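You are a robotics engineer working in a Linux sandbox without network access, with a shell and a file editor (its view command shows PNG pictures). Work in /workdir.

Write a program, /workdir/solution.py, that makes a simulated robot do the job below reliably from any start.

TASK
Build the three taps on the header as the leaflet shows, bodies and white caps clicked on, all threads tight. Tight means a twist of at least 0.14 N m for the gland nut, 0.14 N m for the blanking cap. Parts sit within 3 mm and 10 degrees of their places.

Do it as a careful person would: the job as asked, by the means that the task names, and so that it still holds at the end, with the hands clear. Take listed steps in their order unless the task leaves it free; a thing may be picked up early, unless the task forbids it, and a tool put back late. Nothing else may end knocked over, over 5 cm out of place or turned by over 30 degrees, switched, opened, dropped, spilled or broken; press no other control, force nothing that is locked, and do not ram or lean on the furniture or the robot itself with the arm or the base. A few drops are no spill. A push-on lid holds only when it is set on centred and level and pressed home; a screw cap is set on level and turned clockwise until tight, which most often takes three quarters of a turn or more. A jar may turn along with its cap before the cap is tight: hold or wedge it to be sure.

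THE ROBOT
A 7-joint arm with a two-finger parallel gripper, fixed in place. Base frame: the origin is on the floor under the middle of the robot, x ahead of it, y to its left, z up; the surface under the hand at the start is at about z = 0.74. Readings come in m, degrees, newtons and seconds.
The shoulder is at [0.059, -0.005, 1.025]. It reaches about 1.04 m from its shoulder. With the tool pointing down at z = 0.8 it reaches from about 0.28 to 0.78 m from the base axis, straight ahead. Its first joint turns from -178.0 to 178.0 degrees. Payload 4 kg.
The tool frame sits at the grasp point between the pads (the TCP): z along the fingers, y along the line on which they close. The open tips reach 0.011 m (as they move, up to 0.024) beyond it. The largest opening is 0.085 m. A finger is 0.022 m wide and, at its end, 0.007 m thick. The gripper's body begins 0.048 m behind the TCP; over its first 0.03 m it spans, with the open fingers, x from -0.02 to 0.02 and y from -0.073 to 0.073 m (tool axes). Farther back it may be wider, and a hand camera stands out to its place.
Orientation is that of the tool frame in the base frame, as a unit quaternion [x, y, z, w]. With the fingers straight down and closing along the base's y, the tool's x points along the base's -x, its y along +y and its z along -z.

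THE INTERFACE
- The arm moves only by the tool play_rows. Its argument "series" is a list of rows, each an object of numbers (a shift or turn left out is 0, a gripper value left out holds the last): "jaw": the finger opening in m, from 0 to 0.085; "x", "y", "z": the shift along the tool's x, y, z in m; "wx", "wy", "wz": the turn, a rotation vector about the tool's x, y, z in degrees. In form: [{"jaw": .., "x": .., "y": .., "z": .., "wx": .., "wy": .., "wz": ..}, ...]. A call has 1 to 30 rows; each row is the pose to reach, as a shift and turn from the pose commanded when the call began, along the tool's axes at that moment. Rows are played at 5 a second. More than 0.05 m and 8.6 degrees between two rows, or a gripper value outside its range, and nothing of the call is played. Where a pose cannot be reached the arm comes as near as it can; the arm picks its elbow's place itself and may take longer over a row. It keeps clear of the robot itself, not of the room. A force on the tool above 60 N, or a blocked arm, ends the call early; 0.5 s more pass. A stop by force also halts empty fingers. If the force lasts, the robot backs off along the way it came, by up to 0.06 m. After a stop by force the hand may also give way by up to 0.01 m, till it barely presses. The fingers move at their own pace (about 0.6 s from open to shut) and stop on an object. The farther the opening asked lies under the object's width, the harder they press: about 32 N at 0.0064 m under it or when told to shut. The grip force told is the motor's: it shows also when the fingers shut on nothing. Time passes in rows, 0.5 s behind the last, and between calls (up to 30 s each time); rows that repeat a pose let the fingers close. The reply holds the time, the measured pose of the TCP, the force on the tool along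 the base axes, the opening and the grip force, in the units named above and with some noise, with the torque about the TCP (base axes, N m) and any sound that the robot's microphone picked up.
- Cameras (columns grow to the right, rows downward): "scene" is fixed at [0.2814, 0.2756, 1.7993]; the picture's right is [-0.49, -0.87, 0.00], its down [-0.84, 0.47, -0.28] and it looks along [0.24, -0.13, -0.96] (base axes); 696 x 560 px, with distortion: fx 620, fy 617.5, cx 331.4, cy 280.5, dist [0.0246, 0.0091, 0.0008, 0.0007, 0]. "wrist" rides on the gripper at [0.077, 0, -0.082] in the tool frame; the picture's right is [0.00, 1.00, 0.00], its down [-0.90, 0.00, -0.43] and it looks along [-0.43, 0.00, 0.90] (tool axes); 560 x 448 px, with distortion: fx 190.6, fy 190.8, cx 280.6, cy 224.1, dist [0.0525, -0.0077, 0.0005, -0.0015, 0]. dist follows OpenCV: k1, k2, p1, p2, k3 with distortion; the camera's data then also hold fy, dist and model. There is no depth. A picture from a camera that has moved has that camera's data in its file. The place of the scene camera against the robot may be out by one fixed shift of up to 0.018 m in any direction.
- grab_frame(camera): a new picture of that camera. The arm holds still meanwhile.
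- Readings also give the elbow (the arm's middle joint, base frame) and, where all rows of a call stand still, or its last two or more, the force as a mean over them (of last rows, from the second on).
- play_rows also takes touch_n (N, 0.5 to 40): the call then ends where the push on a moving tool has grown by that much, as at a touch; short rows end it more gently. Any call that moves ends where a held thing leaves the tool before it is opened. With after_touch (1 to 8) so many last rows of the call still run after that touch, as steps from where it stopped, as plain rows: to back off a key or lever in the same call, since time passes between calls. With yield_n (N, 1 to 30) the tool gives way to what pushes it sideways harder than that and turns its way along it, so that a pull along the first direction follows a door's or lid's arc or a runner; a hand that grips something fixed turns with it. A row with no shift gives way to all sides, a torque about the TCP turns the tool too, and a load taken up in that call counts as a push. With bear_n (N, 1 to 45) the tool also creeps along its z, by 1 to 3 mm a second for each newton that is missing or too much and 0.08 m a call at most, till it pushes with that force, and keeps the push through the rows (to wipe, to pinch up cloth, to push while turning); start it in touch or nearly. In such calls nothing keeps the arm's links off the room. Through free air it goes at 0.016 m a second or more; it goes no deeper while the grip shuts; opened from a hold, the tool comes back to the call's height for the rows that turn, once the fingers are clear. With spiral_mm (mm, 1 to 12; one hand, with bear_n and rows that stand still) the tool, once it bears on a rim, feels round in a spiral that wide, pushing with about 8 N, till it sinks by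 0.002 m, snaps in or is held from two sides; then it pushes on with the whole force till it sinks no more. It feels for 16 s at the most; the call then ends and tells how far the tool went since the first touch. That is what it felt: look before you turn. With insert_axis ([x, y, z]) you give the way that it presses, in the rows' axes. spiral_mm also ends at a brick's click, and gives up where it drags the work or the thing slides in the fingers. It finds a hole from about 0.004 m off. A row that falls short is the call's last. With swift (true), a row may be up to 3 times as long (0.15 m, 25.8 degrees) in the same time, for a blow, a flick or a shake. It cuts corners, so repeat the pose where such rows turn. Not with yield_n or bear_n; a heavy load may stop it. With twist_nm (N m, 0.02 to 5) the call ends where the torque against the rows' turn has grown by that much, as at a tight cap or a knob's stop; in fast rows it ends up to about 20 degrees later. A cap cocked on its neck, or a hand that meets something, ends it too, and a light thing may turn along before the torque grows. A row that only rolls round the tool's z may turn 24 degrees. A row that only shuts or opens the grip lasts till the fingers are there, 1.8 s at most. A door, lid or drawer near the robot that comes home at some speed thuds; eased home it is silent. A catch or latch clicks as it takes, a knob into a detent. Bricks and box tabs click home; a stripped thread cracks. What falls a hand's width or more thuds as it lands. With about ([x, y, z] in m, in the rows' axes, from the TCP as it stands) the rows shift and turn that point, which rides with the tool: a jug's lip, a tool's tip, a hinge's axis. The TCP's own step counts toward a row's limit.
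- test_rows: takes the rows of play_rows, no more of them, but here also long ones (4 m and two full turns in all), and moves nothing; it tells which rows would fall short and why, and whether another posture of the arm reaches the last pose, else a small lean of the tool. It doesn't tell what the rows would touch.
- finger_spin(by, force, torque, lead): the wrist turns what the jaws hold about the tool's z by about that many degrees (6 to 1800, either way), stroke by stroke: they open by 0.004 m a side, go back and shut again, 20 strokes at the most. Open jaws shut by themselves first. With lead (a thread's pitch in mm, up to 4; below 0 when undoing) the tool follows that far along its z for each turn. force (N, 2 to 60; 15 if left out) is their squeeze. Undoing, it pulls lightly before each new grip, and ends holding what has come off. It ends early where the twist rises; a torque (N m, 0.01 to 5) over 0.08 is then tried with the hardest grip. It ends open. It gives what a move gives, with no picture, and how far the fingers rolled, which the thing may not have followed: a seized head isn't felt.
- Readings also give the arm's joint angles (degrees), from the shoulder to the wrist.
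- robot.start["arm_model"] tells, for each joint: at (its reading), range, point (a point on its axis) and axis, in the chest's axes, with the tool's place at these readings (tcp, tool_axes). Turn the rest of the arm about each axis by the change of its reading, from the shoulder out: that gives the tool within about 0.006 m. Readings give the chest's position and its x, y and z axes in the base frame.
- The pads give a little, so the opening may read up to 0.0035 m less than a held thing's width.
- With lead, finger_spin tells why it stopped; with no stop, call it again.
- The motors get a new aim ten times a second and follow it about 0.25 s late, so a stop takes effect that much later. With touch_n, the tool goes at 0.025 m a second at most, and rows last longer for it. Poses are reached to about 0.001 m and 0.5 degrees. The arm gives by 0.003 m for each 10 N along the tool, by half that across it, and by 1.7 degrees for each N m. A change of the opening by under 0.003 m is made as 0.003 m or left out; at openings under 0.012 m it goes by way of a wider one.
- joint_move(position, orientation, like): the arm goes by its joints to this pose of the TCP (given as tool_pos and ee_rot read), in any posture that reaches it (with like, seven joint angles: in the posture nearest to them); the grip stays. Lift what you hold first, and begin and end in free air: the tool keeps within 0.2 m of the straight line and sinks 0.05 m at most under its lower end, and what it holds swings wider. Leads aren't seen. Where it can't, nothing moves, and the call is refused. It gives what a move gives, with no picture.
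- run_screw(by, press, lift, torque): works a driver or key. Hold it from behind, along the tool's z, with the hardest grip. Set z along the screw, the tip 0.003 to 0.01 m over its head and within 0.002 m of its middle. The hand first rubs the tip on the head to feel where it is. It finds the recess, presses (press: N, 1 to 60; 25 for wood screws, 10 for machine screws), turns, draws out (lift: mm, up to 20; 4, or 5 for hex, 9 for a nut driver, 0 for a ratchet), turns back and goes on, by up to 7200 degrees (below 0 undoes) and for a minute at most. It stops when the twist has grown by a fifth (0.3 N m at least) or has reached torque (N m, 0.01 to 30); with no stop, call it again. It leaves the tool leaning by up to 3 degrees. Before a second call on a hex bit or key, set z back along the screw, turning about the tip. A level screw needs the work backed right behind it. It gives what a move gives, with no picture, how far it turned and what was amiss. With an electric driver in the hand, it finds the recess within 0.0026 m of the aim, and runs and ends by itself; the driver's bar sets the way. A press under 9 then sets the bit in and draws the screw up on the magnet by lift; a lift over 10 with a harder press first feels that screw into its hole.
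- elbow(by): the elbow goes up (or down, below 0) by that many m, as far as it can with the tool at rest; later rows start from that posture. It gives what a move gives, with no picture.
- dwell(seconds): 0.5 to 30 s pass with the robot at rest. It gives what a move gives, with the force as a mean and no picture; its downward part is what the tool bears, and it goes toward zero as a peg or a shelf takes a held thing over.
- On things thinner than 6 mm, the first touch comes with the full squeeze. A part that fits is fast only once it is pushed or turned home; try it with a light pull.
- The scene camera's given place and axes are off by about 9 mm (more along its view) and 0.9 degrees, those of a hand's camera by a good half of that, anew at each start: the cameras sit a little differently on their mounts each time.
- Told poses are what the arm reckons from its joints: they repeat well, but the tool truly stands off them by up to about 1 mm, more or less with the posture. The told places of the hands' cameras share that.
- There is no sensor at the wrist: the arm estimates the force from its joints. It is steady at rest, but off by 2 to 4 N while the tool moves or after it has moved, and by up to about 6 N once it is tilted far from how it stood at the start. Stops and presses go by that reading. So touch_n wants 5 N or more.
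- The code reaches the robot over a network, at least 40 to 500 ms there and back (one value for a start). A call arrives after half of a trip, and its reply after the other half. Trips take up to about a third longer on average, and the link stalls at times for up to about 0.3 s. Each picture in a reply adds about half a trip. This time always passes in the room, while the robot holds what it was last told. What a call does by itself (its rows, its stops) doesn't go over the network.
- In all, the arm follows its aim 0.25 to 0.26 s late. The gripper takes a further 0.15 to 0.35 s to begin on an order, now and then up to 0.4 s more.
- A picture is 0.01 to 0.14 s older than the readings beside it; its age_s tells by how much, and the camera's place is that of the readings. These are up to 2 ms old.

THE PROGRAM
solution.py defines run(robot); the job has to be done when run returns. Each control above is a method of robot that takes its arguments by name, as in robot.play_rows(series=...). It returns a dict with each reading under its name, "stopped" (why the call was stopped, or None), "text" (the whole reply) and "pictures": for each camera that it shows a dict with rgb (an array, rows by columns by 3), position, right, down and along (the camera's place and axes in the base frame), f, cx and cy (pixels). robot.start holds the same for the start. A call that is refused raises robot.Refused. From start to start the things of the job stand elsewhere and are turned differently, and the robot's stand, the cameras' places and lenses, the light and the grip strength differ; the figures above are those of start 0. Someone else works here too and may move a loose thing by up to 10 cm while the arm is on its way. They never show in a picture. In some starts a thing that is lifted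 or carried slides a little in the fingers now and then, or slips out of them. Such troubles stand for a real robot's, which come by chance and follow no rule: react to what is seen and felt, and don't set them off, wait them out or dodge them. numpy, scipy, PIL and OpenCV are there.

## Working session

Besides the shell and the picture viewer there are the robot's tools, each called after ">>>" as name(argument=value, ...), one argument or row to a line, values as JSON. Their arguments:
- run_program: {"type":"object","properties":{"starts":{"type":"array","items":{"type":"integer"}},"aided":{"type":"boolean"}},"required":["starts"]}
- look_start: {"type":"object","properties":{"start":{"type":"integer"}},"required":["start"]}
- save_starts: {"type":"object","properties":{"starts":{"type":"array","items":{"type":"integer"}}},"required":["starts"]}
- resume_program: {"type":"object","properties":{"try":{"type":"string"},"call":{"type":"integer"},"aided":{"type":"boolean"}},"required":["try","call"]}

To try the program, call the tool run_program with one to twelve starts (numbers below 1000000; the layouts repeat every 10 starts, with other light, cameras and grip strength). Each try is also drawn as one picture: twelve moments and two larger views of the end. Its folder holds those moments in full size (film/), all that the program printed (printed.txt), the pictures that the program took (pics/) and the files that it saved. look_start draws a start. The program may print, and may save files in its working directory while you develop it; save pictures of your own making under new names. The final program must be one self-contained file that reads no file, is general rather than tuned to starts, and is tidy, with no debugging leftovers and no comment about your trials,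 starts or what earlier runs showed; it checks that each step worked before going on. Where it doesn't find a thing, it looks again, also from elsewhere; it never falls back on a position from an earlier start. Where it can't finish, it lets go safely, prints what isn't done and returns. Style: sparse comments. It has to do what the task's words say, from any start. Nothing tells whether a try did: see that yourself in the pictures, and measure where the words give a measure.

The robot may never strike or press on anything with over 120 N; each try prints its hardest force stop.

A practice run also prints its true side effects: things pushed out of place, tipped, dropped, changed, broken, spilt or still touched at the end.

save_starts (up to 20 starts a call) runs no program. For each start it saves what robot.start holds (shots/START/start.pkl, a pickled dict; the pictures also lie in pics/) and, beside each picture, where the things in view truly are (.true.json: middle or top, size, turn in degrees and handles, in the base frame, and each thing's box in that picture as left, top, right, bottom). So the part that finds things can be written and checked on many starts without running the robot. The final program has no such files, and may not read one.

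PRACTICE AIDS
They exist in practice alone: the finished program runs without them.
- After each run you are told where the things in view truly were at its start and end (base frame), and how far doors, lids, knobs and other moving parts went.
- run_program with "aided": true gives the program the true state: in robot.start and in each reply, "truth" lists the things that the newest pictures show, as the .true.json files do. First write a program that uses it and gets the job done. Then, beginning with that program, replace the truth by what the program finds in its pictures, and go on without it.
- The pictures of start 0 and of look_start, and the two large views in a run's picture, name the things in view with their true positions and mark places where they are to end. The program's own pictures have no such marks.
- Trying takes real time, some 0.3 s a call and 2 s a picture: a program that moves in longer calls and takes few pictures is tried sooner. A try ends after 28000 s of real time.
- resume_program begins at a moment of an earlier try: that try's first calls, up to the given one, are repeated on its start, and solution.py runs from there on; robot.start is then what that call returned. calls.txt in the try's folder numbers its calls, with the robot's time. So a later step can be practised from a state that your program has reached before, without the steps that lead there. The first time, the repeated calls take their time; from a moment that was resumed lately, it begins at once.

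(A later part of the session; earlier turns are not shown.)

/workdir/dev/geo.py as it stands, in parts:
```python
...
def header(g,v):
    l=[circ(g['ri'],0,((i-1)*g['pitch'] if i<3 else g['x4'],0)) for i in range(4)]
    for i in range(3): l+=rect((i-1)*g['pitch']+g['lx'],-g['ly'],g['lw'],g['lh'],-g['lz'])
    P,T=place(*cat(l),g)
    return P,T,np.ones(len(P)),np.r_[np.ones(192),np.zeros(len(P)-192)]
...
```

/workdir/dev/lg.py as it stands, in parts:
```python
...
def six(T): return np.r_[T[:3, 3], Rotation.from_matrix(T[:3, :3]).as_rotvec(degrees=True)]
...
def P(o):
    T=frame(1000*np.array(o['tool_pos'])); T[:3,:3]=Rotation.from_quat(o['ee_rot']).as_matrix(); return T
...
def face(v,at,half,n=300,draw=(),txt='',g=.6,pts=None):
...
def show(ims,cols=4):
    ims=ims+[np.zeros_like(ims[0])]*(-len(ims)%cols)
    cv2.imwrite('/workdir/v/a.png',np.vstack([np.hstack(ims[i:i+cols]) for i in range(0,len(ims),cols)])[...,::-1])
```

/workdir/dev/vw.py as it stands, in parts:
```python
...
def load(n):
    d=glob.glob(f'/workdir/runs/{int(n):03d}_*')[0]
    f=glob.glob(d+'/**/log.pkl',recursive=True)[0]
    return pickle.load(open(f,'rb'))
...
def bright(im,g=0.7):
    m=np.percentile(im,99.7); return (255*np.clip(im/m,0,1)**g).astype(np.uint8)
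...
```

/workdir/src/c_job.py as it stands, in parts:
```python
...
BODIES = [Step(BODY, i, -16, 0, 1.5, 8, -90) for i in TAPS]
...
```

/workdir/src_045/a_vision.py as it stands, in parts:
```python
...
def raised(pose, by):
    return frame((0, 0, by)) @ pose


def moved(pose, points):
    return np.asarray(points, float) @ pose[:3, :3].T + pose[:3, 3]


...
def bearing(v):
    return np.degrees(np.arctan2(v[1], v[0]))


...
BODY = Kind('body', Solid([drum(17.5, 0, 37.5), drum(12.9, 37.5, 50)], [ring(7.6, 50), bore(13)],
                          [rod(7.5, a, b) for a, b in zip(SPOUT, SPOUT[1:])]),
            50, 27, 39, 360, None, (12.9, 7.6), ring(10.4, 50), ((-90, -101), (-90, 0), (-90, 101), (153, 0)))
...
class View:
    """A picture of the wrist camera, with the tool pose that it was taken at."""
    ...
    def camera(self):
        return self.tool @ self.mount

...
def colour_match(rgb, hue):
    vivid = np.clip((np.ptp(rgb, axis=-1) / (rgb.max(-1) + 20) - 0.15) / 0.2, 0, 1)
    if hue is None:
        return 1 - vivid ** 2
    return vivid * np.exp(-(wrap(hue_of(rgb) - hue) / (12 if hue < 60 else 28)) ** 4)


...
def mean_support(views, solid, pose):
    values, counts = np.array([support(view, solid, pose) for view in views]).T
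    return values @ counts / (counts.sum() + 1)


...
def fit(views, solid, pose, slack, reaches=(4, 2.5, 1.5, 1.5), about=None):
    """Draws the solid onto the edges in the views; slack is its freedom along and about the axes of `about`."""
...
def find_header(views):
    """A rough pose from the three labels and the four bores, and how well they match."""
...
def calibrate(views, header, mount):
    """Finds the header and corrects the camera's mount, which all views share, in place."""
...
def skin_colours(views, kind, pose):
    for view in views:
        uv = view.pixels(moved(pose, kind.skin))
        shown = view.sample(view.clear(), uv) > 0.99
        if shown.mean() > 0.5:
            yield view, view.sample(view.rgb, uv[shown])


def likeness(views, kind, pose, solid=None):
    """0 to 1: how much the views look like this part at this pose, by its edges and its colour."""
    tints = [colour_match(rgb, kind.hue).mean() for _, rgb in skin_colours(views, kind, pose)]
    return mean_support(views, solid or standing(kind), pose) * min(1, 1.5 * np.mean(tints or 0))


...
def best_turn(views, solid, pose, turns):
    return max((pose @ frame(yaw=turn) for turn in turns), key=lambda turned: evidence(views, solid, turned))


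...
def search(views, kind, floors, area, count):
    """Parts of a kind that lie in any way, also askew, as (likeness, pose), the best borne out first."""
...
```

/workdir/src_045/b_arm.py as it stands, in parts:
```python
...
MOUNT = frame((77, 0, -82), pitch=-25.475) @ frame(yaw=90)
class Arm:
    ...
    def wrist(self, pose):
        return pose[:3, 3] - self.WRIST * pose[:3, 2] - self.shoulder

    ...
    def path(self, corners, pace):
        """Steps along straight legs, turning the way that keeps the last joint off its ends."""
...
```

```bash
cd /workdir && cat src/a_vision.py | tail -c +29001; cat src/z_dev.py; cat src/build src/final; ls dev; cat runs/047_start123/pics/198_wrist.json
```

```text
# ======== DEV ========
import pickle, traceback, time
np.set_printoptions(precision=1, suppress=True, linewidth=200)
LOG = []; NOTES = []; LAST = {}
def six(T): return np.r_[T[:3, 3], Rotation.from_matrix(T[:3, :3]).as_rotvec(degrees=True)]
def brief(arm):
    o = arm.reply
    return f"t={o['clock']:.0f} #{len(LOG)} p={arm.pose[:3,3]} psi={bearing(arm.pose[:,0]):.0f} F={np.array(o.get('mean force', o['contact_force']))} Mz={o['moment'][2]} op={arm.opening:.1f} gf={o['grasp_force']}"
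def true_near(at, name=''):
    T = [t for t in LAST.get('truth') or [] if (name.split()[-1:] == t['name'].split()[-1:] and ('blank' in name) == ('blank' in t['name'])) or not name]
    T = [t for t in T if norm(np.array(t['centre'][:2]) * 1000 - at[:2]) < 40]
    return ' '.join(f"TRUE{np.array(t['centre'])*1000} y{t['yaw']} t{t['tilt']}" for t in T)
def note(what, **k):
    g = k.get; job = g('job'); s = ''
    if what == 'calibrated':
        M0 = frame((77, 0, -82), pitch=-25.475) @ frame(yaw=90)
        d = np.array([six(inv(job.header) @ fit([v], HEADER, job.header, (3, 3, 3, .01, .01, 1), (2, 1.5))) for v in g('views')[:10]])
        s = f"header {six(job.header)} mount {six(inv(M0) @ job.arm.mount).round(2).tolist()} sup {mean_support(g('views')[:10], HEADER, job.header):.2f} spread {d.std(0)[:3].round(2).tolist()}"
        NOTES.append((what, len(LOG), dict(mount=job.arm.mount.copy(), header=job.header)))
    elif what == 'stock': s = f'#{len(LOG)} ' + ' '.join(f"{p.kind.name[:3]}{p.score:.2f}({p.pose[0,3]:.0f},{p.pose[1,3]:.0f})" for p in job.loose)
    elif what == 'step': s = f"=========== {g('step')} t={g('arm').reply['clock']:.0f} #{len(LOG)}"
    elif what == 'sight': s = f"#{len(LOG)} " + ' '.join(f"{a:.2f}{p[:3,3]}" for a, p in g('found'))
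    elif what == 'plan':
        T = g('part').pose @ inv(g('grip').pose)
        s = f"cost {g('cost'):.1f} psi {bearing(T[:,0]):.0f} lean {np.degrees(np.arcsin(T[2,0])):.0f} w {g('grip').width} crowd {crowding(T, g('grip').wide, g('obstacles')):.1f}"
        NOTES.append((what, len(LOG), dict(kind=g('part').kind.name, pose=g('part').pose, tool=T, obstacles=np.float32(g('obstacles')), wide=g('grip').wide)))
    elif what == 'pick':
        p = g('part'); s = f"#{len(LOG)} {g('score'):.2f} {six(p.pose)} {true_near(p.pose[:3,3], p.kind.name)}"
        NOTES.append((what, len(LOG), dict(kind=p.kind.name, pose=p.pose, n=len(g('views')))))
    elif what == 'stands':
        v = g('view'); held = v.tool @ job.grip.pose; k = job.grip.kind
        s = f"#{len(LOG)} psi {bearing(v.tool[:,0]):.0f} dH {g('shift')[:2]} {mean_support([v], job.built, g('header')):.2f} mid {moved(held,(0,0,k.height/2))} {true_near(held[:3,3], k.name)}"
        NOTES.append((what, len(LOG), dict(kind=k.name, pose=held, header=job.header, done=len(job.done))))
    elif what == 'inspect':
        st = g('step'); o = g('offset'); s = f"#{len(LOG)} {g('score'):.2f} gap {o[2,3]:.1f} turn {bearing(o[:,0]):.1f} tilt {np.degrees(np.arcsin(norm(o[:2,2]))):.0f} {true_near(g('pose')[:3,3], st.kind.name)}"
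        NOTES.append((what, len(LOG), dict(kind=st.kind.name, pose=g('pose'), header=job.header, done=len(job.done))))
    elif what == 'header':
        s = f"#{len(LOG)} {six(g('header'))} d {six(inv(job.header) @ g('header'))[[0,1,5]]} {mean_support(g('views'), job.built, g('header')):.2f}"
        NOTES.append((what, len(LOG), dict(header=g('header'), done=len(job.done))))
    elif what in ('examined', 'suspects'):
        s = f"#{len(LOG)} {g('missing', '')} " + ' | '.join(f"{p.score:.2f} {p.at} t{np.degrees(np.arccos(min(1, p.pose[2,2]))):.0f}" for p in g('found')[:5])
        if what == 'examined':
            s += ' ' + true_near(g('part').at, g('part').kind.name)
            NOTES.append((what, len(LOG), dict(kind=g('part').kind.name, at=g('part').at, pose=g('found')[0].pose if g('found') else None)))
    elif what == 'trouble': s = brief(job.arm) + f' {job.arm.catch}'
    else:
        s = ' '.join(brief(v) + ' ' + str(v.catch) * (what == 'click') if n == 'arm' else f"off {(g('arm').pose - v)[:2,3]}" if n == 'tool' else f'{n}={v:.2f}' if isinstance(v, float) else f'{n}={v}' for n, v in k.items())
    print(' ', what, s)
class Proxy:
    def __init__(s, r): s.r = r; s.start = r.start; s.Refused = r.Refused
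    def __getattr__(s, n):
        def f(**k):
            try: o = getattr(s.r, n)(**k)
            except s.Refused as e: print('    #', len(LOG), 'STOP refused', n, e); raise
            if 'out of reach' in o['text']: print('    #', len(LOG), 'STOP short', o['text'].split('out of reach')[1][35:135].split('\n')[0], o['joint angles'])
            if n == 'grab_frame': LAST['truth'] = o.get('truth')
            e = dict(o); e['pictures'] = {c: {**p, 'rgb': cv2.imencode('.png', p['rgb'], [cv2.IMWRITE_PNG_COMPRESSION, 1])[1]} for c, p in (o.get('pictures') or {}).items()}
            LOG.append((n, k, e))
            h = [l for l in o['text'].splitlines() if l.startswith('heard')]
            if o.get('stopped') and 'asked' not in o['stopped']: print('    #', len(LOG), 'STOP', o['stopped'])
            if h: print('    #', len(LOG), h)
            return {a: b for a, b in o.items() if a != 'truth'}
        return f
_run = run
def run(robot):
    try: _run(Proxy(robot))
    except Exception: print(traceback.format_exc())
    finally:
        pickle.dump((LOG, NOTES), open('log.pkl', 'wb')); print('\n' * 2500)
#!/bin/sh
cd /workdir/src
cat a_vision.py b_arm.py c_job.py z_dev.py "$@" | grep -v '# DEV$' > ../solution.py; python -m py_compile ../solution.py
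#!/usr/bin/env python3
import ast, re, sys
text = ''.join(open('/workdir/src/' + f).read() for f in ('a_vision.py', 'b_arm.py', 'c_job.py'))
lines = [l for l in text.splitlines() if not l.endswith('# DEV') and not re.match(r'\s*note\(', l)]
text = '\n'.join(lines) + '\n'
tree = ast.parse(text)
for i, l in enumerate(lines, 1):
    if len(l) > 120: print('long', i, len(l))
for f in ast.walk(tree):
    if isinstance(f, ast.FunctionDef):
        st = {n.id for n in ast.walk(f) if isinstance(n, ast.Name) and isinstance(n.ctx, ast.Store)} | {a.arg for a in f.args.args}
        ld = {n.id for n in ast.walk(f) if isinstance(n, ast.Name) and isinstance(n.ctx, ast.Load)}
        if st - ld - {'_', 'self'}: print('unused in', f.name, st - ld - {'_', 'self'})
for w in set(re.findall(r'(?:def|class) (\w+)|^([A-Z_]+)\b', text, re.M)):
    w = w[0] or w[1]
    if len(re.findall(r'\b' + w + r'\b', text)) < 2 and not w.startswith('__'): print('unused', w)
open(sys.argv[1] if sys.argv[1:] else '/workdir/solution.py', 'w').write(text)
print(len(lines), 'lines')
a.py
base0.py
base1.py
d41.py
d42.py
d43.py
d44.py
dall.py
dres.py
e1.py
e2.py
e3.py
e4.py
e5.py
e6.py
e7.py
e8.py
e9.py
e_.py
ed.py
f1.py
f2.py
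f3.py
f4.py
f5.py
f6.py
f7.py
g1.pkl
g1.py
g2.py
g3.py
g4.py
g5.py
g6.py
g7.py
g8.py
geo.py
geo2.py
geo3.py
h1.py
h2.py
h3.py
h4.py
h5.py
h6.py
h7.py
h8.py
h9.py
hv.py
lg.py
mkres.py
pk.py
pr
q1.py
q2.py
q3.py
sm
sr
st
t1.py
t2.py
t3.py
t4.py
t5.py
t50.py
t51.py
t52.py
t53.py
t54.py
t55.py
touch.py
u1.py
u2.py
u3.py
u4.py
u5.py
u6.py
u7.py
u8.py
vw.py
x1.py
x10.py
x11.py
x12.py
x2.py
x3.py
x4.py
x5.py
x6.py
x7.py
x8.py
x9.py
{"position": [0.7209, -0.1032, 0.9683], "right": [-0.3342, -0.9425, -0.0005], "down": [-0.8505, 0.3013, 0.4311], "along": [-0.4061, 0.1445, -0.9023], "f": 190.6, "cx": 280.6, "cy": 224.1, "fy": 190.8, "dist": [0.0525, -0.0077, 0.0005, -0.0015, 0], "model": "radial", "age_s": 0.1}
```

>>> save_starts(
  starts=[123,105,103],
)

```text
shots/123: start.pkl, pics/000_scene.true.json, pics/000_wrist.true.json
shots/105: start.pkl, pics/000_scene.true.json, pics/000_wrist.true.json
shots/103: start.pkl, pics/000_scene.true.json, pics/000_wrist.true.json
```

```bash
cd /workdir && cat dev/lg.py dev/sm dev/st dev/ed.py; ls runs | cut -c1-3 | uniq -c | tail -22 | tr '\n' ' '; echo; python3 - <<'E'
import glob,re,collections,numpy as np
sc=collections.defaultdict(list)
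for f in sorted(glob.glob('/workdir/runs/0[34]*/printed.txt')):
    kind=None
    for l in open(f):
        m=re.search(r'=========== (.*) on the',l)
        if m: kind=m.group(1).split()[-1] if 'blank' not in m.group(1) else 'blank'
        m=re.search(r'inspect #(\d+) (-?[\d.]+) gap',l)
        if m and kind: sc[kind].append((float(m.group(2)),f.split('/')[-2],l.strip()[:150]))
for k,v in sc.items():
    a=np.array([x[0] for x in v]); print(k,len(a),np.percentile(a,[0,1,5,25,50,95]).round(2))
for x in sorted(sc['body'])[:20]: print(x)
E
```

```text
import sys,time,glob,pickle; sys.path.insert(0,'/workdir/src')
from c_job import *
from vw import grid,bright
np.set_printoptions(precision=1,suppress=True,linewidth=200)
def six(T): return np.r_[T[:3, 3], Rotation.from_matrix(T[:3, :3]).as_rotvec(degrees=True)]
KINDS={k.name:k for k in [SEAL,BODY,SPINDLE,NUT,CAP,BLANK]+HANDLES}
def P(o):
    T=frame(1000*np.array(o['tool_pos'])); T[:3,:3]=Rotation.from_quat(o['ee_rot']).as_matrix(); return T
class Run:
    def __init__(s,n,st='*'):
        s.dir=glob.glob(f'/workdir/runs/{int(n):03d}_start{st}')[0]
        s.log,s.notes=pickle.load(open(glob.glob(s.dir+'/**/log.pkl',recursive=True)[0],'rb'))
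        c=[d for w,i,d in s.notes if w=='calibrated']
        s.mount=c[0]['mount'] if c else frame((77, 0, -82), pitch=-25.475) @ frame(yaw=90); s.header=c[0]['header'] if c else None
        s.pics=[i+1 for i,l in enumerate(s.log) if l[0]=='grab_frame']
    def view(s,n):
        pic=dict(s.log[n-1][2]['pictures']['wrist']); pic['rgb']=cv2.imdecode(pic['rgb'],1)
        o=[l[2] for l in s.log[:n] if l[2].get('tool_pos') is not None][-1]
        v=View(pic,P(o),o['opening']*1000,s.mount); v.truth=s.log[n-1][2].get('truth'); v.n=n; return v
    def last(s,n,k): return [s.view(i) for i in [i for i in s.pics if i<=n][-k:]]
    def get(s,what,kind=''): return [(i,d) for w,i,d in s.notes if w==what and kind in d.get('kind','')]
def face(v,at,half,n=300,draw=(),txt='',g=.6,pts=None):
    at=np.array(at,float); c=v.camera[:3,3]; d=unit(at-c); r=unit(-v.camera[:3,0]+d*(v.camera[:3,0]@d)); dn=np.cross(d,r)
    q=(np.arange(n)-(n-1)/2)/n*2*half
    uv=v.pixels(at+q[None,:,None]*r+q[:,None,None]*dn); im=bright(np.clip(v.sample(v.rgb,uv,cv2.INTER_CUBIC),0,999),g).copy()
    def dots(X,col):
        X=X-c; X=X*(((at-c)@d)/(X@d))[:,None]+c-at
        for u in np.c_[X@r,X@dn]/(2*half)*n+(n-1)/2: cv2.circle(im,tuple(int(a) for a in np.clip(u*16,-1e6,1e6)),6,col,-1,cv2.LINE_AA,4)
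    for (so,po),col in zip(draw,[(255,0,255),(0,255,255),(255,255,0)]): dots(moved(po,v.outline(so,po)[0]),col)
    if pts is not None: dots(pts,(255,0,0))
    cv2.putText(im,f'{v.n} {txt}',(3,12),0,.42,(0,255,0)); return im
def calls(r,a,b):
    for i in range(a,b+1):
        n,k,o=r.log[i-1]
        if o.get('tool_pos') is None: print(i,n); continue
        T=P(o); print(i,n,len(k.get('series',[])),{x:y for x,y in k.items() if x in('touch_n','twist_nm')},T[:3,3],'psi %.0f'%bearing(T[:,0]),'op %.1f'%(o['opening']*1000),o['grasp_force'],o['contact_force'],o['moment'][2],(o.get('stopped') or '')[:40])
def show(ims,cols=4):
    ims=ims+[np.zeros_like(ims[0])]*(-len(ims)%cols)
    cv2.imwrite('/workdir/v/a.png',np.vstack([np.hstack(ims[i:i+cols]) for i in range(0,len(ims),cols)])[...,::-1])
#!/bin/sh
for d in /workdir/runs/$1_*; do echo "#### $d"; grep -v '^$' $d/printed.txt | awk '/calibrated/{print;next} /^  step/{last=$0;next} /^[^ ]|STOP|^  File|Error|set down|heard: [^s]/{if(last!=""){print last; last=""} print} END{print "LAST", last}' | cut -c1-${2:-200}; done
#!/bin/sh
# st run start 'step text' [lines]
grep -v '^$' /workdir/runs/$1_start$2/printed.txt | sed -n "/step =.*$3/,\$p" | head -${4:-20} | cut -c1-${5:-190}
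class Ed:
    def __init__(s,f): s.f='/workdir/src/'+f; s.s=open(s.f).read()
    def rep(s,a,b):
        assert s.s.count(a)==1,(s.s.count(a),a)
        s.s=s.s.replace(a,b); open(s.f,'w').write(s.s)
    def between(s,a,z,b):
        assert s.s.count(a)==1,(s.s.count(a),a)
        i=s.s.index(a); j=s.s.index(z,i) if z else len(s.s)
        s.s=s.s[:i]+b+s.s[j:]; open(s.f,'w').write(s.s)
      1 026       1 027       1 028       1 029       1 030      12 031       1 032       1 033       1 034      12 035      12 036      12 037      12 038       3 039       3 040       2 041       2 042       2 043      12 044      12 045      12 046      12 047 
seal 341 [0.   0.01 0.33 0.4  0.45 0.6 ]
body 547 [0.13 0.15 0.27 0.6  0.62 0.68]
spindle 260 [0.   0.11 0.21 0.26 0.3  0.37]
nut 647 [0.02 0.07 0.49 0.55 0.58 0.66]
handle 224 [0.   0.   0.44 0.55 0.57 0.63]
cap 433 [0.   0.01 0.12 0.47 0.57 0.72]
blank 341 [0.   0.27 0.3  0.34 0.38 0.7 ]
(0.13, '037_start85', 'inspect #159 0.13 gap -0.7 turn -52.1 tilt 0')
(0.13, '037_start89', 'inspect #562 0.13 gap 1.7 turn -2.1 tilt 0')
(0.14, '031_start55', 'inspect #235 0.14 gap -0.5 turn -34.2 tilt 0')
(0.14, '037_start89', 'inspect #453 0.14 gap 2.0 turn 0.2 tilt 0')
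(0.15, '036_start70', 'inspect #128 0.15 gap 1.7 turn -0.0 tilt 0')
(0.15, '037_start89', 'inspect #113 0.15 gap 1.1 turn -15.6 tilt 0')
(0.15, '037_start89', 'inspect #618 0.15 gap 1.4 turn -0.0 tilt 0')
(0.15, '037_start92', 'inspect #199 0.15 gap -1.0 turn -17.7 tilt 0')
(0.16, '035_start63', 'inspect #114 0.16 gap -0.0 turn -173.8 tilt 0')
(0.16, '037_start89', 'inspect #169 0.16 gap 1.2 turn -2.2 tilt 0')
(0.16, '037_start89', 'inspect #226 0.16 gap 2.1 turn -23.2 tilt 0')
(0.16, '037_start89', 'inspect #282 0.16 gap 0.4 turn -2.7 tilt 0')
(0.16, '037_start89', 'inspect #338 0.16 gap 1.0 turn -3.2 tilt 0')
(0.16, '037_start89', 'inspect #395 0.16 gap 1.2 turn 0.4 tilt 0')
(0.17, '036_start70', 'inspect #193 0.17 gap 2.0 turn -176.6 tilt 0')
(0.17, '044_start209', 'inspect #265 0.17 gap -1.2 turn -35.8 tilt 0')
(0.18, '037_start86', 'inspect #118 0.18 gap -1.0 turn -2.2 tilt 0')
(0.18, '038_start204', 'inspect #264 0.18 gap -1.5 turn -29.2 tilt 0')
(0.18, '038_start204', 'inspect #308 0.18 gap -0.8 turn -35.1 tilt 0')
(0.18, '044_start209', 'inspect #163 0.18 gap -0.7 turn -34.8 tilt 0')
```

```bash
cd /workdir/dev && cat > fr.py <<'E'
from lg import *
import json,os
def cam(j):
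    T=np.eye(4); R=np.c_[j['right'],j['down'],j['along']]; T[:3,:3]=Rotation.from_matrix(R).as_matrix(); T[:3,3]=1000*np.array(j['position']); return T
class Fin:
    """a run of the final build, rebuilt from its pictures"""
    def __init__(s,n,st):
        s.dir=f'/workdir/runs/{n:03d}_start{st}'
        o=pickle.load(open(f'/workdir/shots/{st}/start.pkl','rb'))
        s.given=inv(P(o))@cam(o['pictures']['wrist'])
        s.mount=MOUNT.copy()
        s.pics=sorted(int(os.path.basename(p).split('_')[0]) for p in glob.glob(s.dir+'/pics/*wrist.png'))[1:]
        vs=[s.view(i,0) for i in s.pics[:16]]
        sc,h=find_header(vs[:6])
        s.header=calibrate(vs[6:]+vs[:6],h,s.mount)
    def view(s,n,op=45):
        j=json.load(open(f'{s.dir}/pics/{n:03d}_wrist.json')); j['rgb']=cv2.imread(f'{s.dir}/pics/{n:03d}_wrist.png')[...,::-1]
        v=View(j,cam(j)@inv(s.given),op,s.mount); v.n=n; return v
def insp(view,header,step):
    kind=step.kind; views=[view]; home=header@step.place
    score=lambda pose: likeness(views,kind,pose,kind.solid)
    pose = max((raised(home, gap) for gap in np.arange(-1, step.entry - step.seat + 2, 0.5)), key=score)
    if kind.period > 90:
        pose = best_turn(views, kind.solid, pose, np.arange(0, kind.period, 2) - kind.period / 2)
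    pose=fit(views, kind.solid, pose, (0.1, 0.1, 2, 0.01, 0.01, 3 if kind.period > 90 else 0.01), (1.5, 1.5))
    return pose,score(pose),inv(home)@pose
E
cat > y1.py <<'E'
from fr import *
r=Fin(47,123); print(six(r.header), six(inv(MOUNT)@r.mount))
ims=[]
for n,st in ((147,0),(152,0),(172,1),(178,1),(198,2),(209,2),(269,2),(274,2)):
    v=r.view(n); p,sc,o=insp(v,r.header,BODIES[st])
    rgb=list(skin_colours([v],BODY,p))[0][1]
    print(n,'%.2f'%sc,'sup %.2f'%mean_support([v],BODY.solid,p),six(o),'skin',rgb.mean(0),'tint %.2f'%colour_match(rgb,None).mean(),'white %.0f'%v.white)
    ims.append(face(v,moved(p,(10,0,30)),50,350,[(BODY.solid,p)],'%.2f'%sc))
show(ims)
E
python y1.py
```

```text
[609.8 -63.7 811.7   0.    0.  -19.7] [ 0.5 -2.  13.3 -0.2  0.8 -0. ]
147 0.67 sup 0.67 [-0.1 -0.   1.4 -0.  -0.   4.2] skin [101.4 103.  105.3] tint 0.99 white 134
152 0.65 sup 0.65 [ 0.1  0.   0.2 -0.   0.   4. ] skin [107.2 108.7 110.6] tint 1.00 white 137
172 0.64 sup 0.64 [-0.   0.   1.3 -0.  -0.  -0.7] skin [90.  93.2 97.4] tint 0.98 white 129
178 0.62 sup 0.62 [ 0.1  0.1 -0.7 -0.   0.  -0.5] skin [100.  103.7 109. ] tint 0.98 white 143
198 0.30 sup 0.30 [ 0.1  0.  -1.4 -0.   0.  -6.4] skin [49.8 52.8 58.8] tint 0.96 white 133
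209 0.30 sup 0.30 [ 0.1  0.  -1.3 -0.   0.  -5.7] skin [58.  61.2 68.2] tint 0.97 white 147
269 0.31 sup 0.31 [ 0.1  0.1  1.9 -0.  -0.  -4.6] skin [50.3 53.8 60.6] tint 0.95 white 129
274 0.67 sup 0.67 [ 0.1  0.1  0.3 -0.   0.  -2.1] skin [73.8 77.6 83.1] tint 0.98 white 132
```

View /workdir/v/a.png

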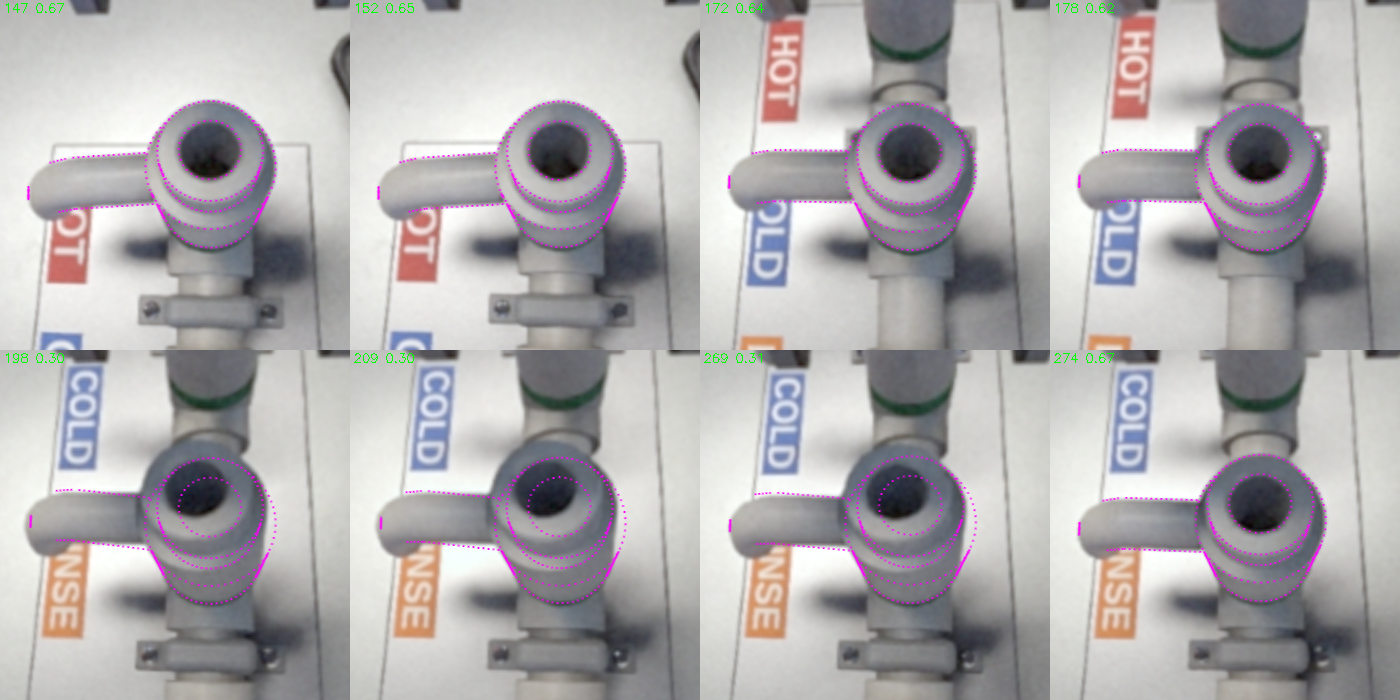

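```bash
cd /workdir/dev && cat > y2.py <<'E'
from fr import *
r=Fin(47,123)
for n in (221,224,243,245,247,250,252):
    v=r.view(n,0); print(n,v.tool[:3,3],'psi %.0f'%bearing(v.tool[:,0]),'lean %.0f'%np.degrees(np.arcsin(v.tool[2,0])),v.camera[:3,3])
ims=[bright(np.clip(r.view(n,0).rgb,0,999),.5) for n in (221,224,250,252)]
for f in (r.dir+'/pics/000_scene.png',r.dir+'/film/05_347s.png'):
    ims.append(cv2.resize(cv2.imread(f)[...,::-1],(560,448)))
show(ims,3)
E
python y2.py
```

```text
221 [593.  431.2 964.9] psi -0 lean 12 [ 650.5  430.6 1047.5]
224 [448.2 430.7 965. ] psi 0 lean 12 [ 505.7  430.4 1047.7]
243 [307.7  87.2 966. ] psi -0 lean 12 [ 365.4   86.8 1048.5]
245 [307.3 259.2 965.5] psi -0 lean 12 [ 364.7  258.5 1048.2]
247 [307.7 431.1 965.4] psi -0 lean 12 [ 365.2  430.4 1048.1]
250 [688.2 620.1 849.3] psi 30 lean 45 [691.5 621.3 949.9]
252 [790.7 511.6 850. ] psi 45 lean 45 [793.2 513.2 950.6]
```

View /workdir/v/a.png

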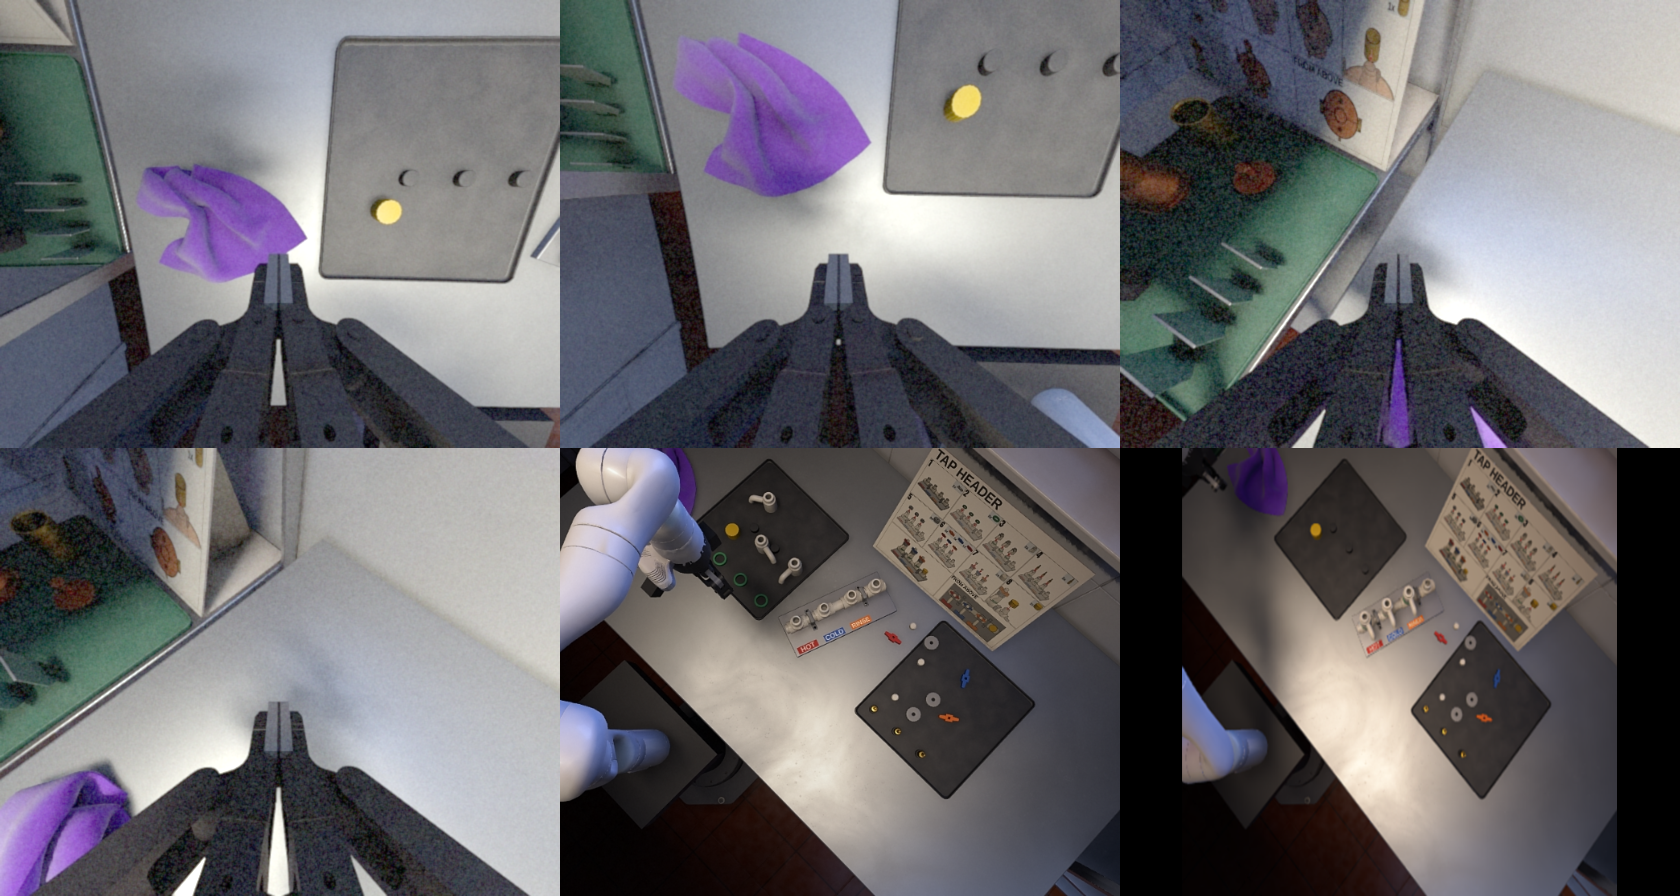

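```bash
cd /workdir; for s in 101 103 104 105 110 111; do echo "== $s"; cat runs/046_start$s/printed.txt; done; ls runs/046_start105/pics | grep wrist.png | sed 's/_wrist.png//' | sort -n | tr '\n' ' ' | cut -c1-1500; echo; grep -h "examined" runs/0[34]*/printed.txt | grep '\[' | sed -E 's/.*#[0-9]+ +//' | awk '{print}' | python3 -c "
import sys,re,numpy as np
P=[]
for l in sys.stdin:
    m=re.match(r'([\d.]+) \[([^\]]*)\]',l)
    if m: P.append([float(m.group(1))]+[float(x) for x in m.group(2).split()])
P=np.array(P); print(len(P)); print(P[np.argsort(P[:,2])][[0,1,2,3,4,-5,-4,-3,-2,-1]]); print(P[np.argsort(P[:,1])][[0,1,2,3,4,-5,-4,-3,-2,-1]])"
```

```text
== 101
body on the HOT outlet: stopped in row 5: the held thing left the tool; the commanded pose is now the measured one
spindle on the HOT outlet: stopped in row 3: the held thing left the tool; the commanded pose is now the measured one
spindle on the HOT outlet: it has slid in the fingers
spindle on the HOT outlet: stopped in row 15: the held thing left the tool; the commanded pose is now the measured one
spindle on the HOT outlet: something is in the way of the fingers
spindle on the HOT outlet: something is in the way of the fingers
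The three taps are built and the spare outlet is capped.
== 103
seal on the RINSE outlet: the seal is no longer there
white cap on the COLD outlet: it has slid in the fingers
white cap on the COLD outlet: it has slid in the fingers
white cap on the RINSE outlet: the fingers missed the white cap
white cap on the RINSE outlet: it has slid in the fingers
The three taps are built and the spare outlet is capped.
== 104
body on the RINSE outlet: stopped in row 6: the held thing left the tool; the commanded pose is now the measured one
spindle on the HOT outlet: it does not go home
spindle on the COLD outlet: it has slid in the fingers
white cap on the COLD outlet: the white cap is no longer there
The three taps are built and the spare outlet is capped.
== 105
body on the COLD outlet: the body is no longer there
body on the RINSE outlet: the body is no longer there
body on the RINSE outlet: no body is to be seen
body on the RINSE outlet: the fingers missed the body
body on the RINSE outlet: no body is to be seen
body on the RINSE outlet: no body is to be seen
body on the RINSE outlet: no body is to be seen
white cap on the COLD outlet: it has slid in the fingers
The three taps are built and the spare outlet is capped.
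== 110
seal on the COLD outlet: it has slid in the fingers
red handle on the HOT outlet: the red handle is no longer there
The three taps are built and the spare outlet is capped.
== 111
white cap on the HOT outlet: it has slid in the fingers
The three taps are built and the spare outlet is capped.
000 005 008 010 012 015 017 020 022 025 027 030 032 035 037 039 042 045 050 057 066 069 074 081 089 092 096 104 112 114 116 119 123 130 137 143 145 147 154 156 159 161 163 165 167 169 172 174 176 178 183 187 189 191 193 195 198 200 202 204 206 209 213 219 226 231 233 238 244 246 248 251 253 255 257 259 262 264 266 268 270 272 274 276 278 280 282 284 288 290 292 294 296 298 300 302 305 307 313 315 317 319 322 324 326 328 331 333 335 337 339 341 343 345 347 349 352 354 356 358 360 362 366 376 378 380 382 384 386 388 390 393 395 397 399 401 403 405 407 409 411 413 415 418 420 422 424 426 428 430 432 434 436 443 445 447 449 451 453 455 457 460 462 464 466 468 470 472 474 476 478 480 482 485 487 489 491 493 495 497 499 501 503 510 512 514 516 518 520 522 524 526 528 530 532 534 536 539 541 543 545 547 549 551 553 555 557 559 562 564 566 568 570 576 578 581 583 585 587 589 591 594 596 598 600 602 604 606 608 610 612 614 616 618 620 622 625 627 629 631 633 635 637 639 649 651 653 655 657 660 664 670 676 681 683 685 687 689 693 699 706 708 710 714 720 726 728 730 734 740 746 748 751 753 757 763 769 800 802 806 812 819 847 849 853 859 865 901 903 905 907 911 917 923 925 930 936 942 944 948 954 960 962 964 966 968 972 978 984 989 992 994 998 1004 1007 1015 1017 1019 1021 1023 1025 1027 1029 1031 1033 1035 1037 1039 1041 1043 1045 1049 1056 1062 1068 1070 1072 1076 1082 1088 1093 1095 1097 1099 1103 1109 1115 1158 1161 1163 1165 

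201
[[ 5.600e-01  4.010e+02 -4.603e+02  7.483e+02]
 [ 6.400e-01  4.006e+02 -4.601e+02  7.466e+02]
 [ 8.000e-01  7.409e+02 -4.359e+02  7.508e+02]
 [ 8.000e-01  6.364e+02 -3.910e+02  7.521e+02]
 [ 7.300e-01  7.670e+02 -3.904e+02  7.520e+02]
 [ 6.700e-01  5.857e+02  5.147e+02  7.673e+02]
 [ 6.900e-01  5.859e+02  5.148e+02  7.676e+02]
 [ 6.500e-01  5.858e+02  5.148e+02  7.675e+02]
 [ 6.600e-01  5.856e+02  5.148e+02  7.675e+02]
 [ 6.700e-01  5.858e+02  5.148e+02  7.674e+02]]
[[ 5.600e-01  3.442e+02 -6.480e+01  7.462e+02]
 [ 6.400e-01  3.802e+02 -2.012e+02  7.568e+02]
 [ 6.200e-01  3.806e+02 -2.012e+02  7.572e+02]
 [ 6.200e-01  3.808e+02 -2.015e+02  7.568e+02]
 [ 6.200e-01  3.811e+02 -2.015e+02  7.569e+02]
 [ 6.200e-01  7.912e+02  4.650e+01  7.459e+02]
 [ 5.500e-01  7.914e+02  4.660e+01  7.460e+02]
 [ 5.600e-01  7.920e+02  4.340e+01  7.462e+02]
 [ 5.500e-01  8.000e+02 -3.800e+00  7.563e+02]
 [ 5.800e-01  8.108e+02 -2.133e+02  7.562e+02]]
```

View /workdir/runs/046_start105/film.png

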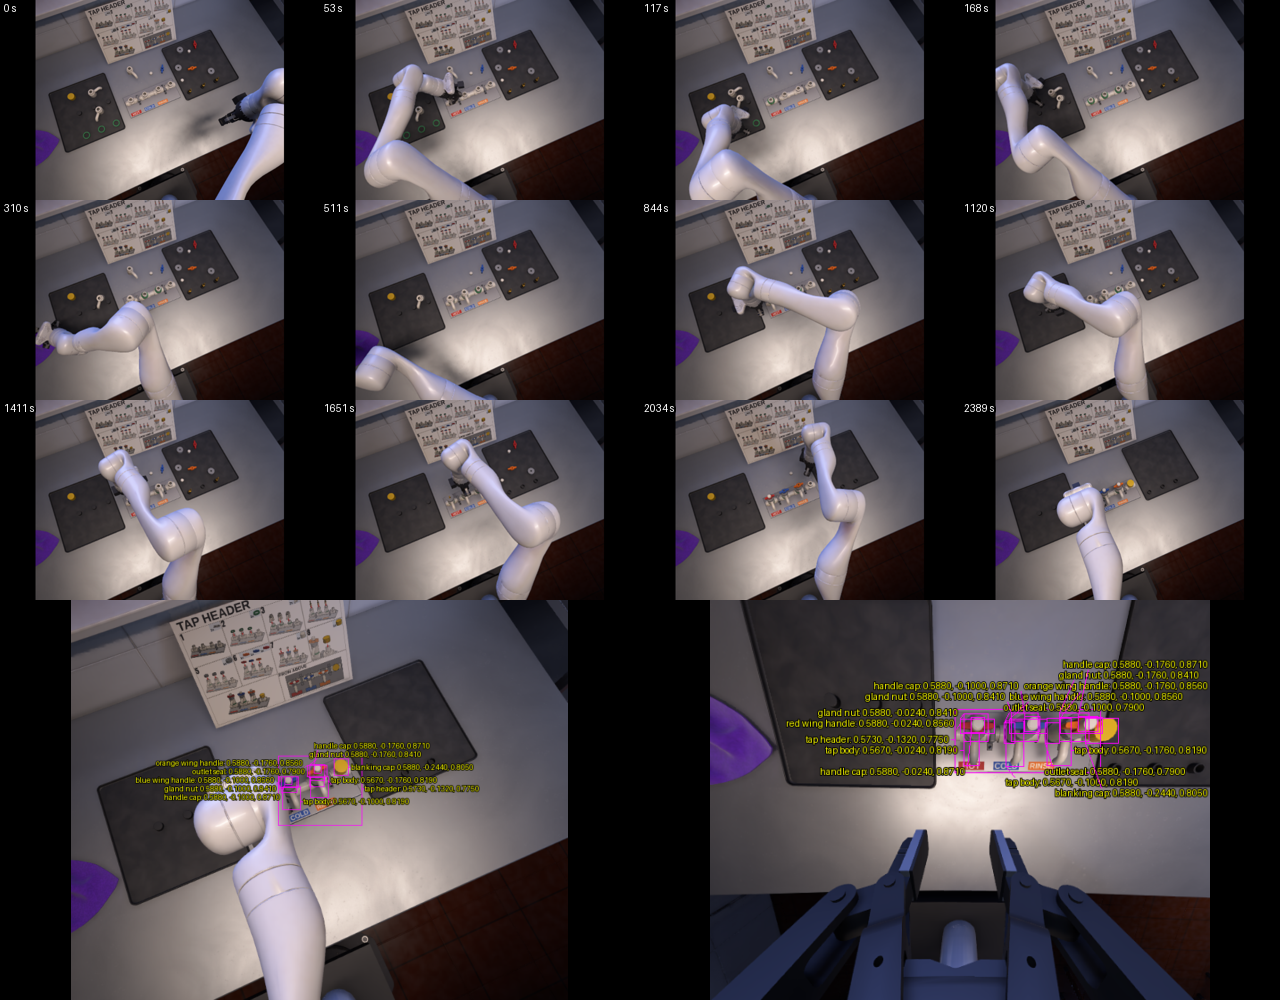

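```bash
cd /workdir/dev && cat > y3.py <<'E'
from fr import *
r=Fin(46,105)
at=np.array([606,170,769.])
ims=[]
for n in r.pics:
    if n>680: break
    v=r.view(n,0)
    d=norm(v.camera[:3,3]-at)
    if d<235: 
        print(n,v.tool[:3,3],'psi %.0f'%bearing(v.tool[:,0]),'lean %.0f'%np.degrees(np.arcsin(v.tool[2,0])))
        ims.append(face(v,at,60,230))
show(ims[:48],8)
E
python y3.py
```

```text
45 [482.1 318.1 835. ] psi -60 lean 0
50 [510.7 240.6 784.3] psi -50 lean 0
69 [480.9 237.8 834.7] psi -60 lean 0
74 [510.  160.6 784.4] psi -50 lean -0
92 [481.2 158.5 834.9] psi -60 lean -0
96 [507.8  82.7 784.2] psi -60 lean 0
119 [677.2 216.9 835.1] psi -60 lean -0
123 [716.7 147.2 825.9] psi 16 lean -0
145 [593.8 219.9 834.6] psi -75 lean 0
147 [675.9 242.1 834.8] psi -75 lean 0
198 [587.1  99.  851.4] psi 15 lean 0
200 [540.6 174.8 850.9] psi 30 lean 0
204 [531.3  97.7 849.9] psi -45 lean 0
206 [687.3 252.8 850.1] psi -45 lean -0
233 [624.6 187.4 835.1] psi -60 lean 0
238 [663.3 118.9 825.6] psi -84 lean -0
298 [596.6  95.7 849.6] psi 15 lean 0
300 [549.6 172.1 850. ] psi 30 lean 0
305 [540.4  93.6 850.2] psi -45 lean -0
307 [696.8 249.6 850. ] psi -45 lean 0
352 [586.2  99.6 850.1] psi 15 lean -0
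354 [540.  175.8 850.6] psi 30 lean 0
358 [530.6  97.1 850.3] psi -45 lean -0
360 [686.8 252.7 849.4] psi -45 lean -0
362 [608.8 175.3 834.7] psi -45 lean 0
366 [663.4 118.8 826.5] psi -85 lean 0
428 [589.8 116.5 850.2] psi -0 lean 0
430 [564.1 202.1 850.8] psi 15 lean -0
432 [564.4  30.2 850. ] psi -15 lean 0
436 [557.4  36.1 850.8] psi 90 lean -0
495 [589.5 116.2 850.8] psi 0 lean -0
497 [563.8 201.7 850.7] psi 15 lean -0
499 [564.7  30.1 850.5] psi -15 lean -0
503 [557.6  36.2 850. ] psi 90 lean -0
562 [589.6 115.2 849.3] psi -0 lean -0
564 [564.3 201.9 849.6] psi 15 lean -0
566 [564.4  30.3 849.4] psi -15 lean 0
570 [558.1  35.9 850.1] psi 90 lean -0
629 [586.2  98.7 849.8] psi 15 lean 0
631 [539.2 174.8 850.1] psi 30 lean 0
635 [529.8  97.4 849.9] psi -45 lean -0
637 [685.3 252.6 850.4] psi -45 lean -0
664 [400.6 271.7 821.7] psi -50 lean -0/workdir/dev/vw.py:44: RuntimeWarning: invalid value encountered in divide
  m=np.percentile(im,99.7); return (255*np.clip(im/m,0,1)**g).astype(np.uint8)
/workdir/dev/vw.py:44: RuntimeWarning: invalid value encountered in cast
  m=np.percentile(im,99.7); return (255*np.clip(im/m,0,1)**g).astype(np.uint8)
```

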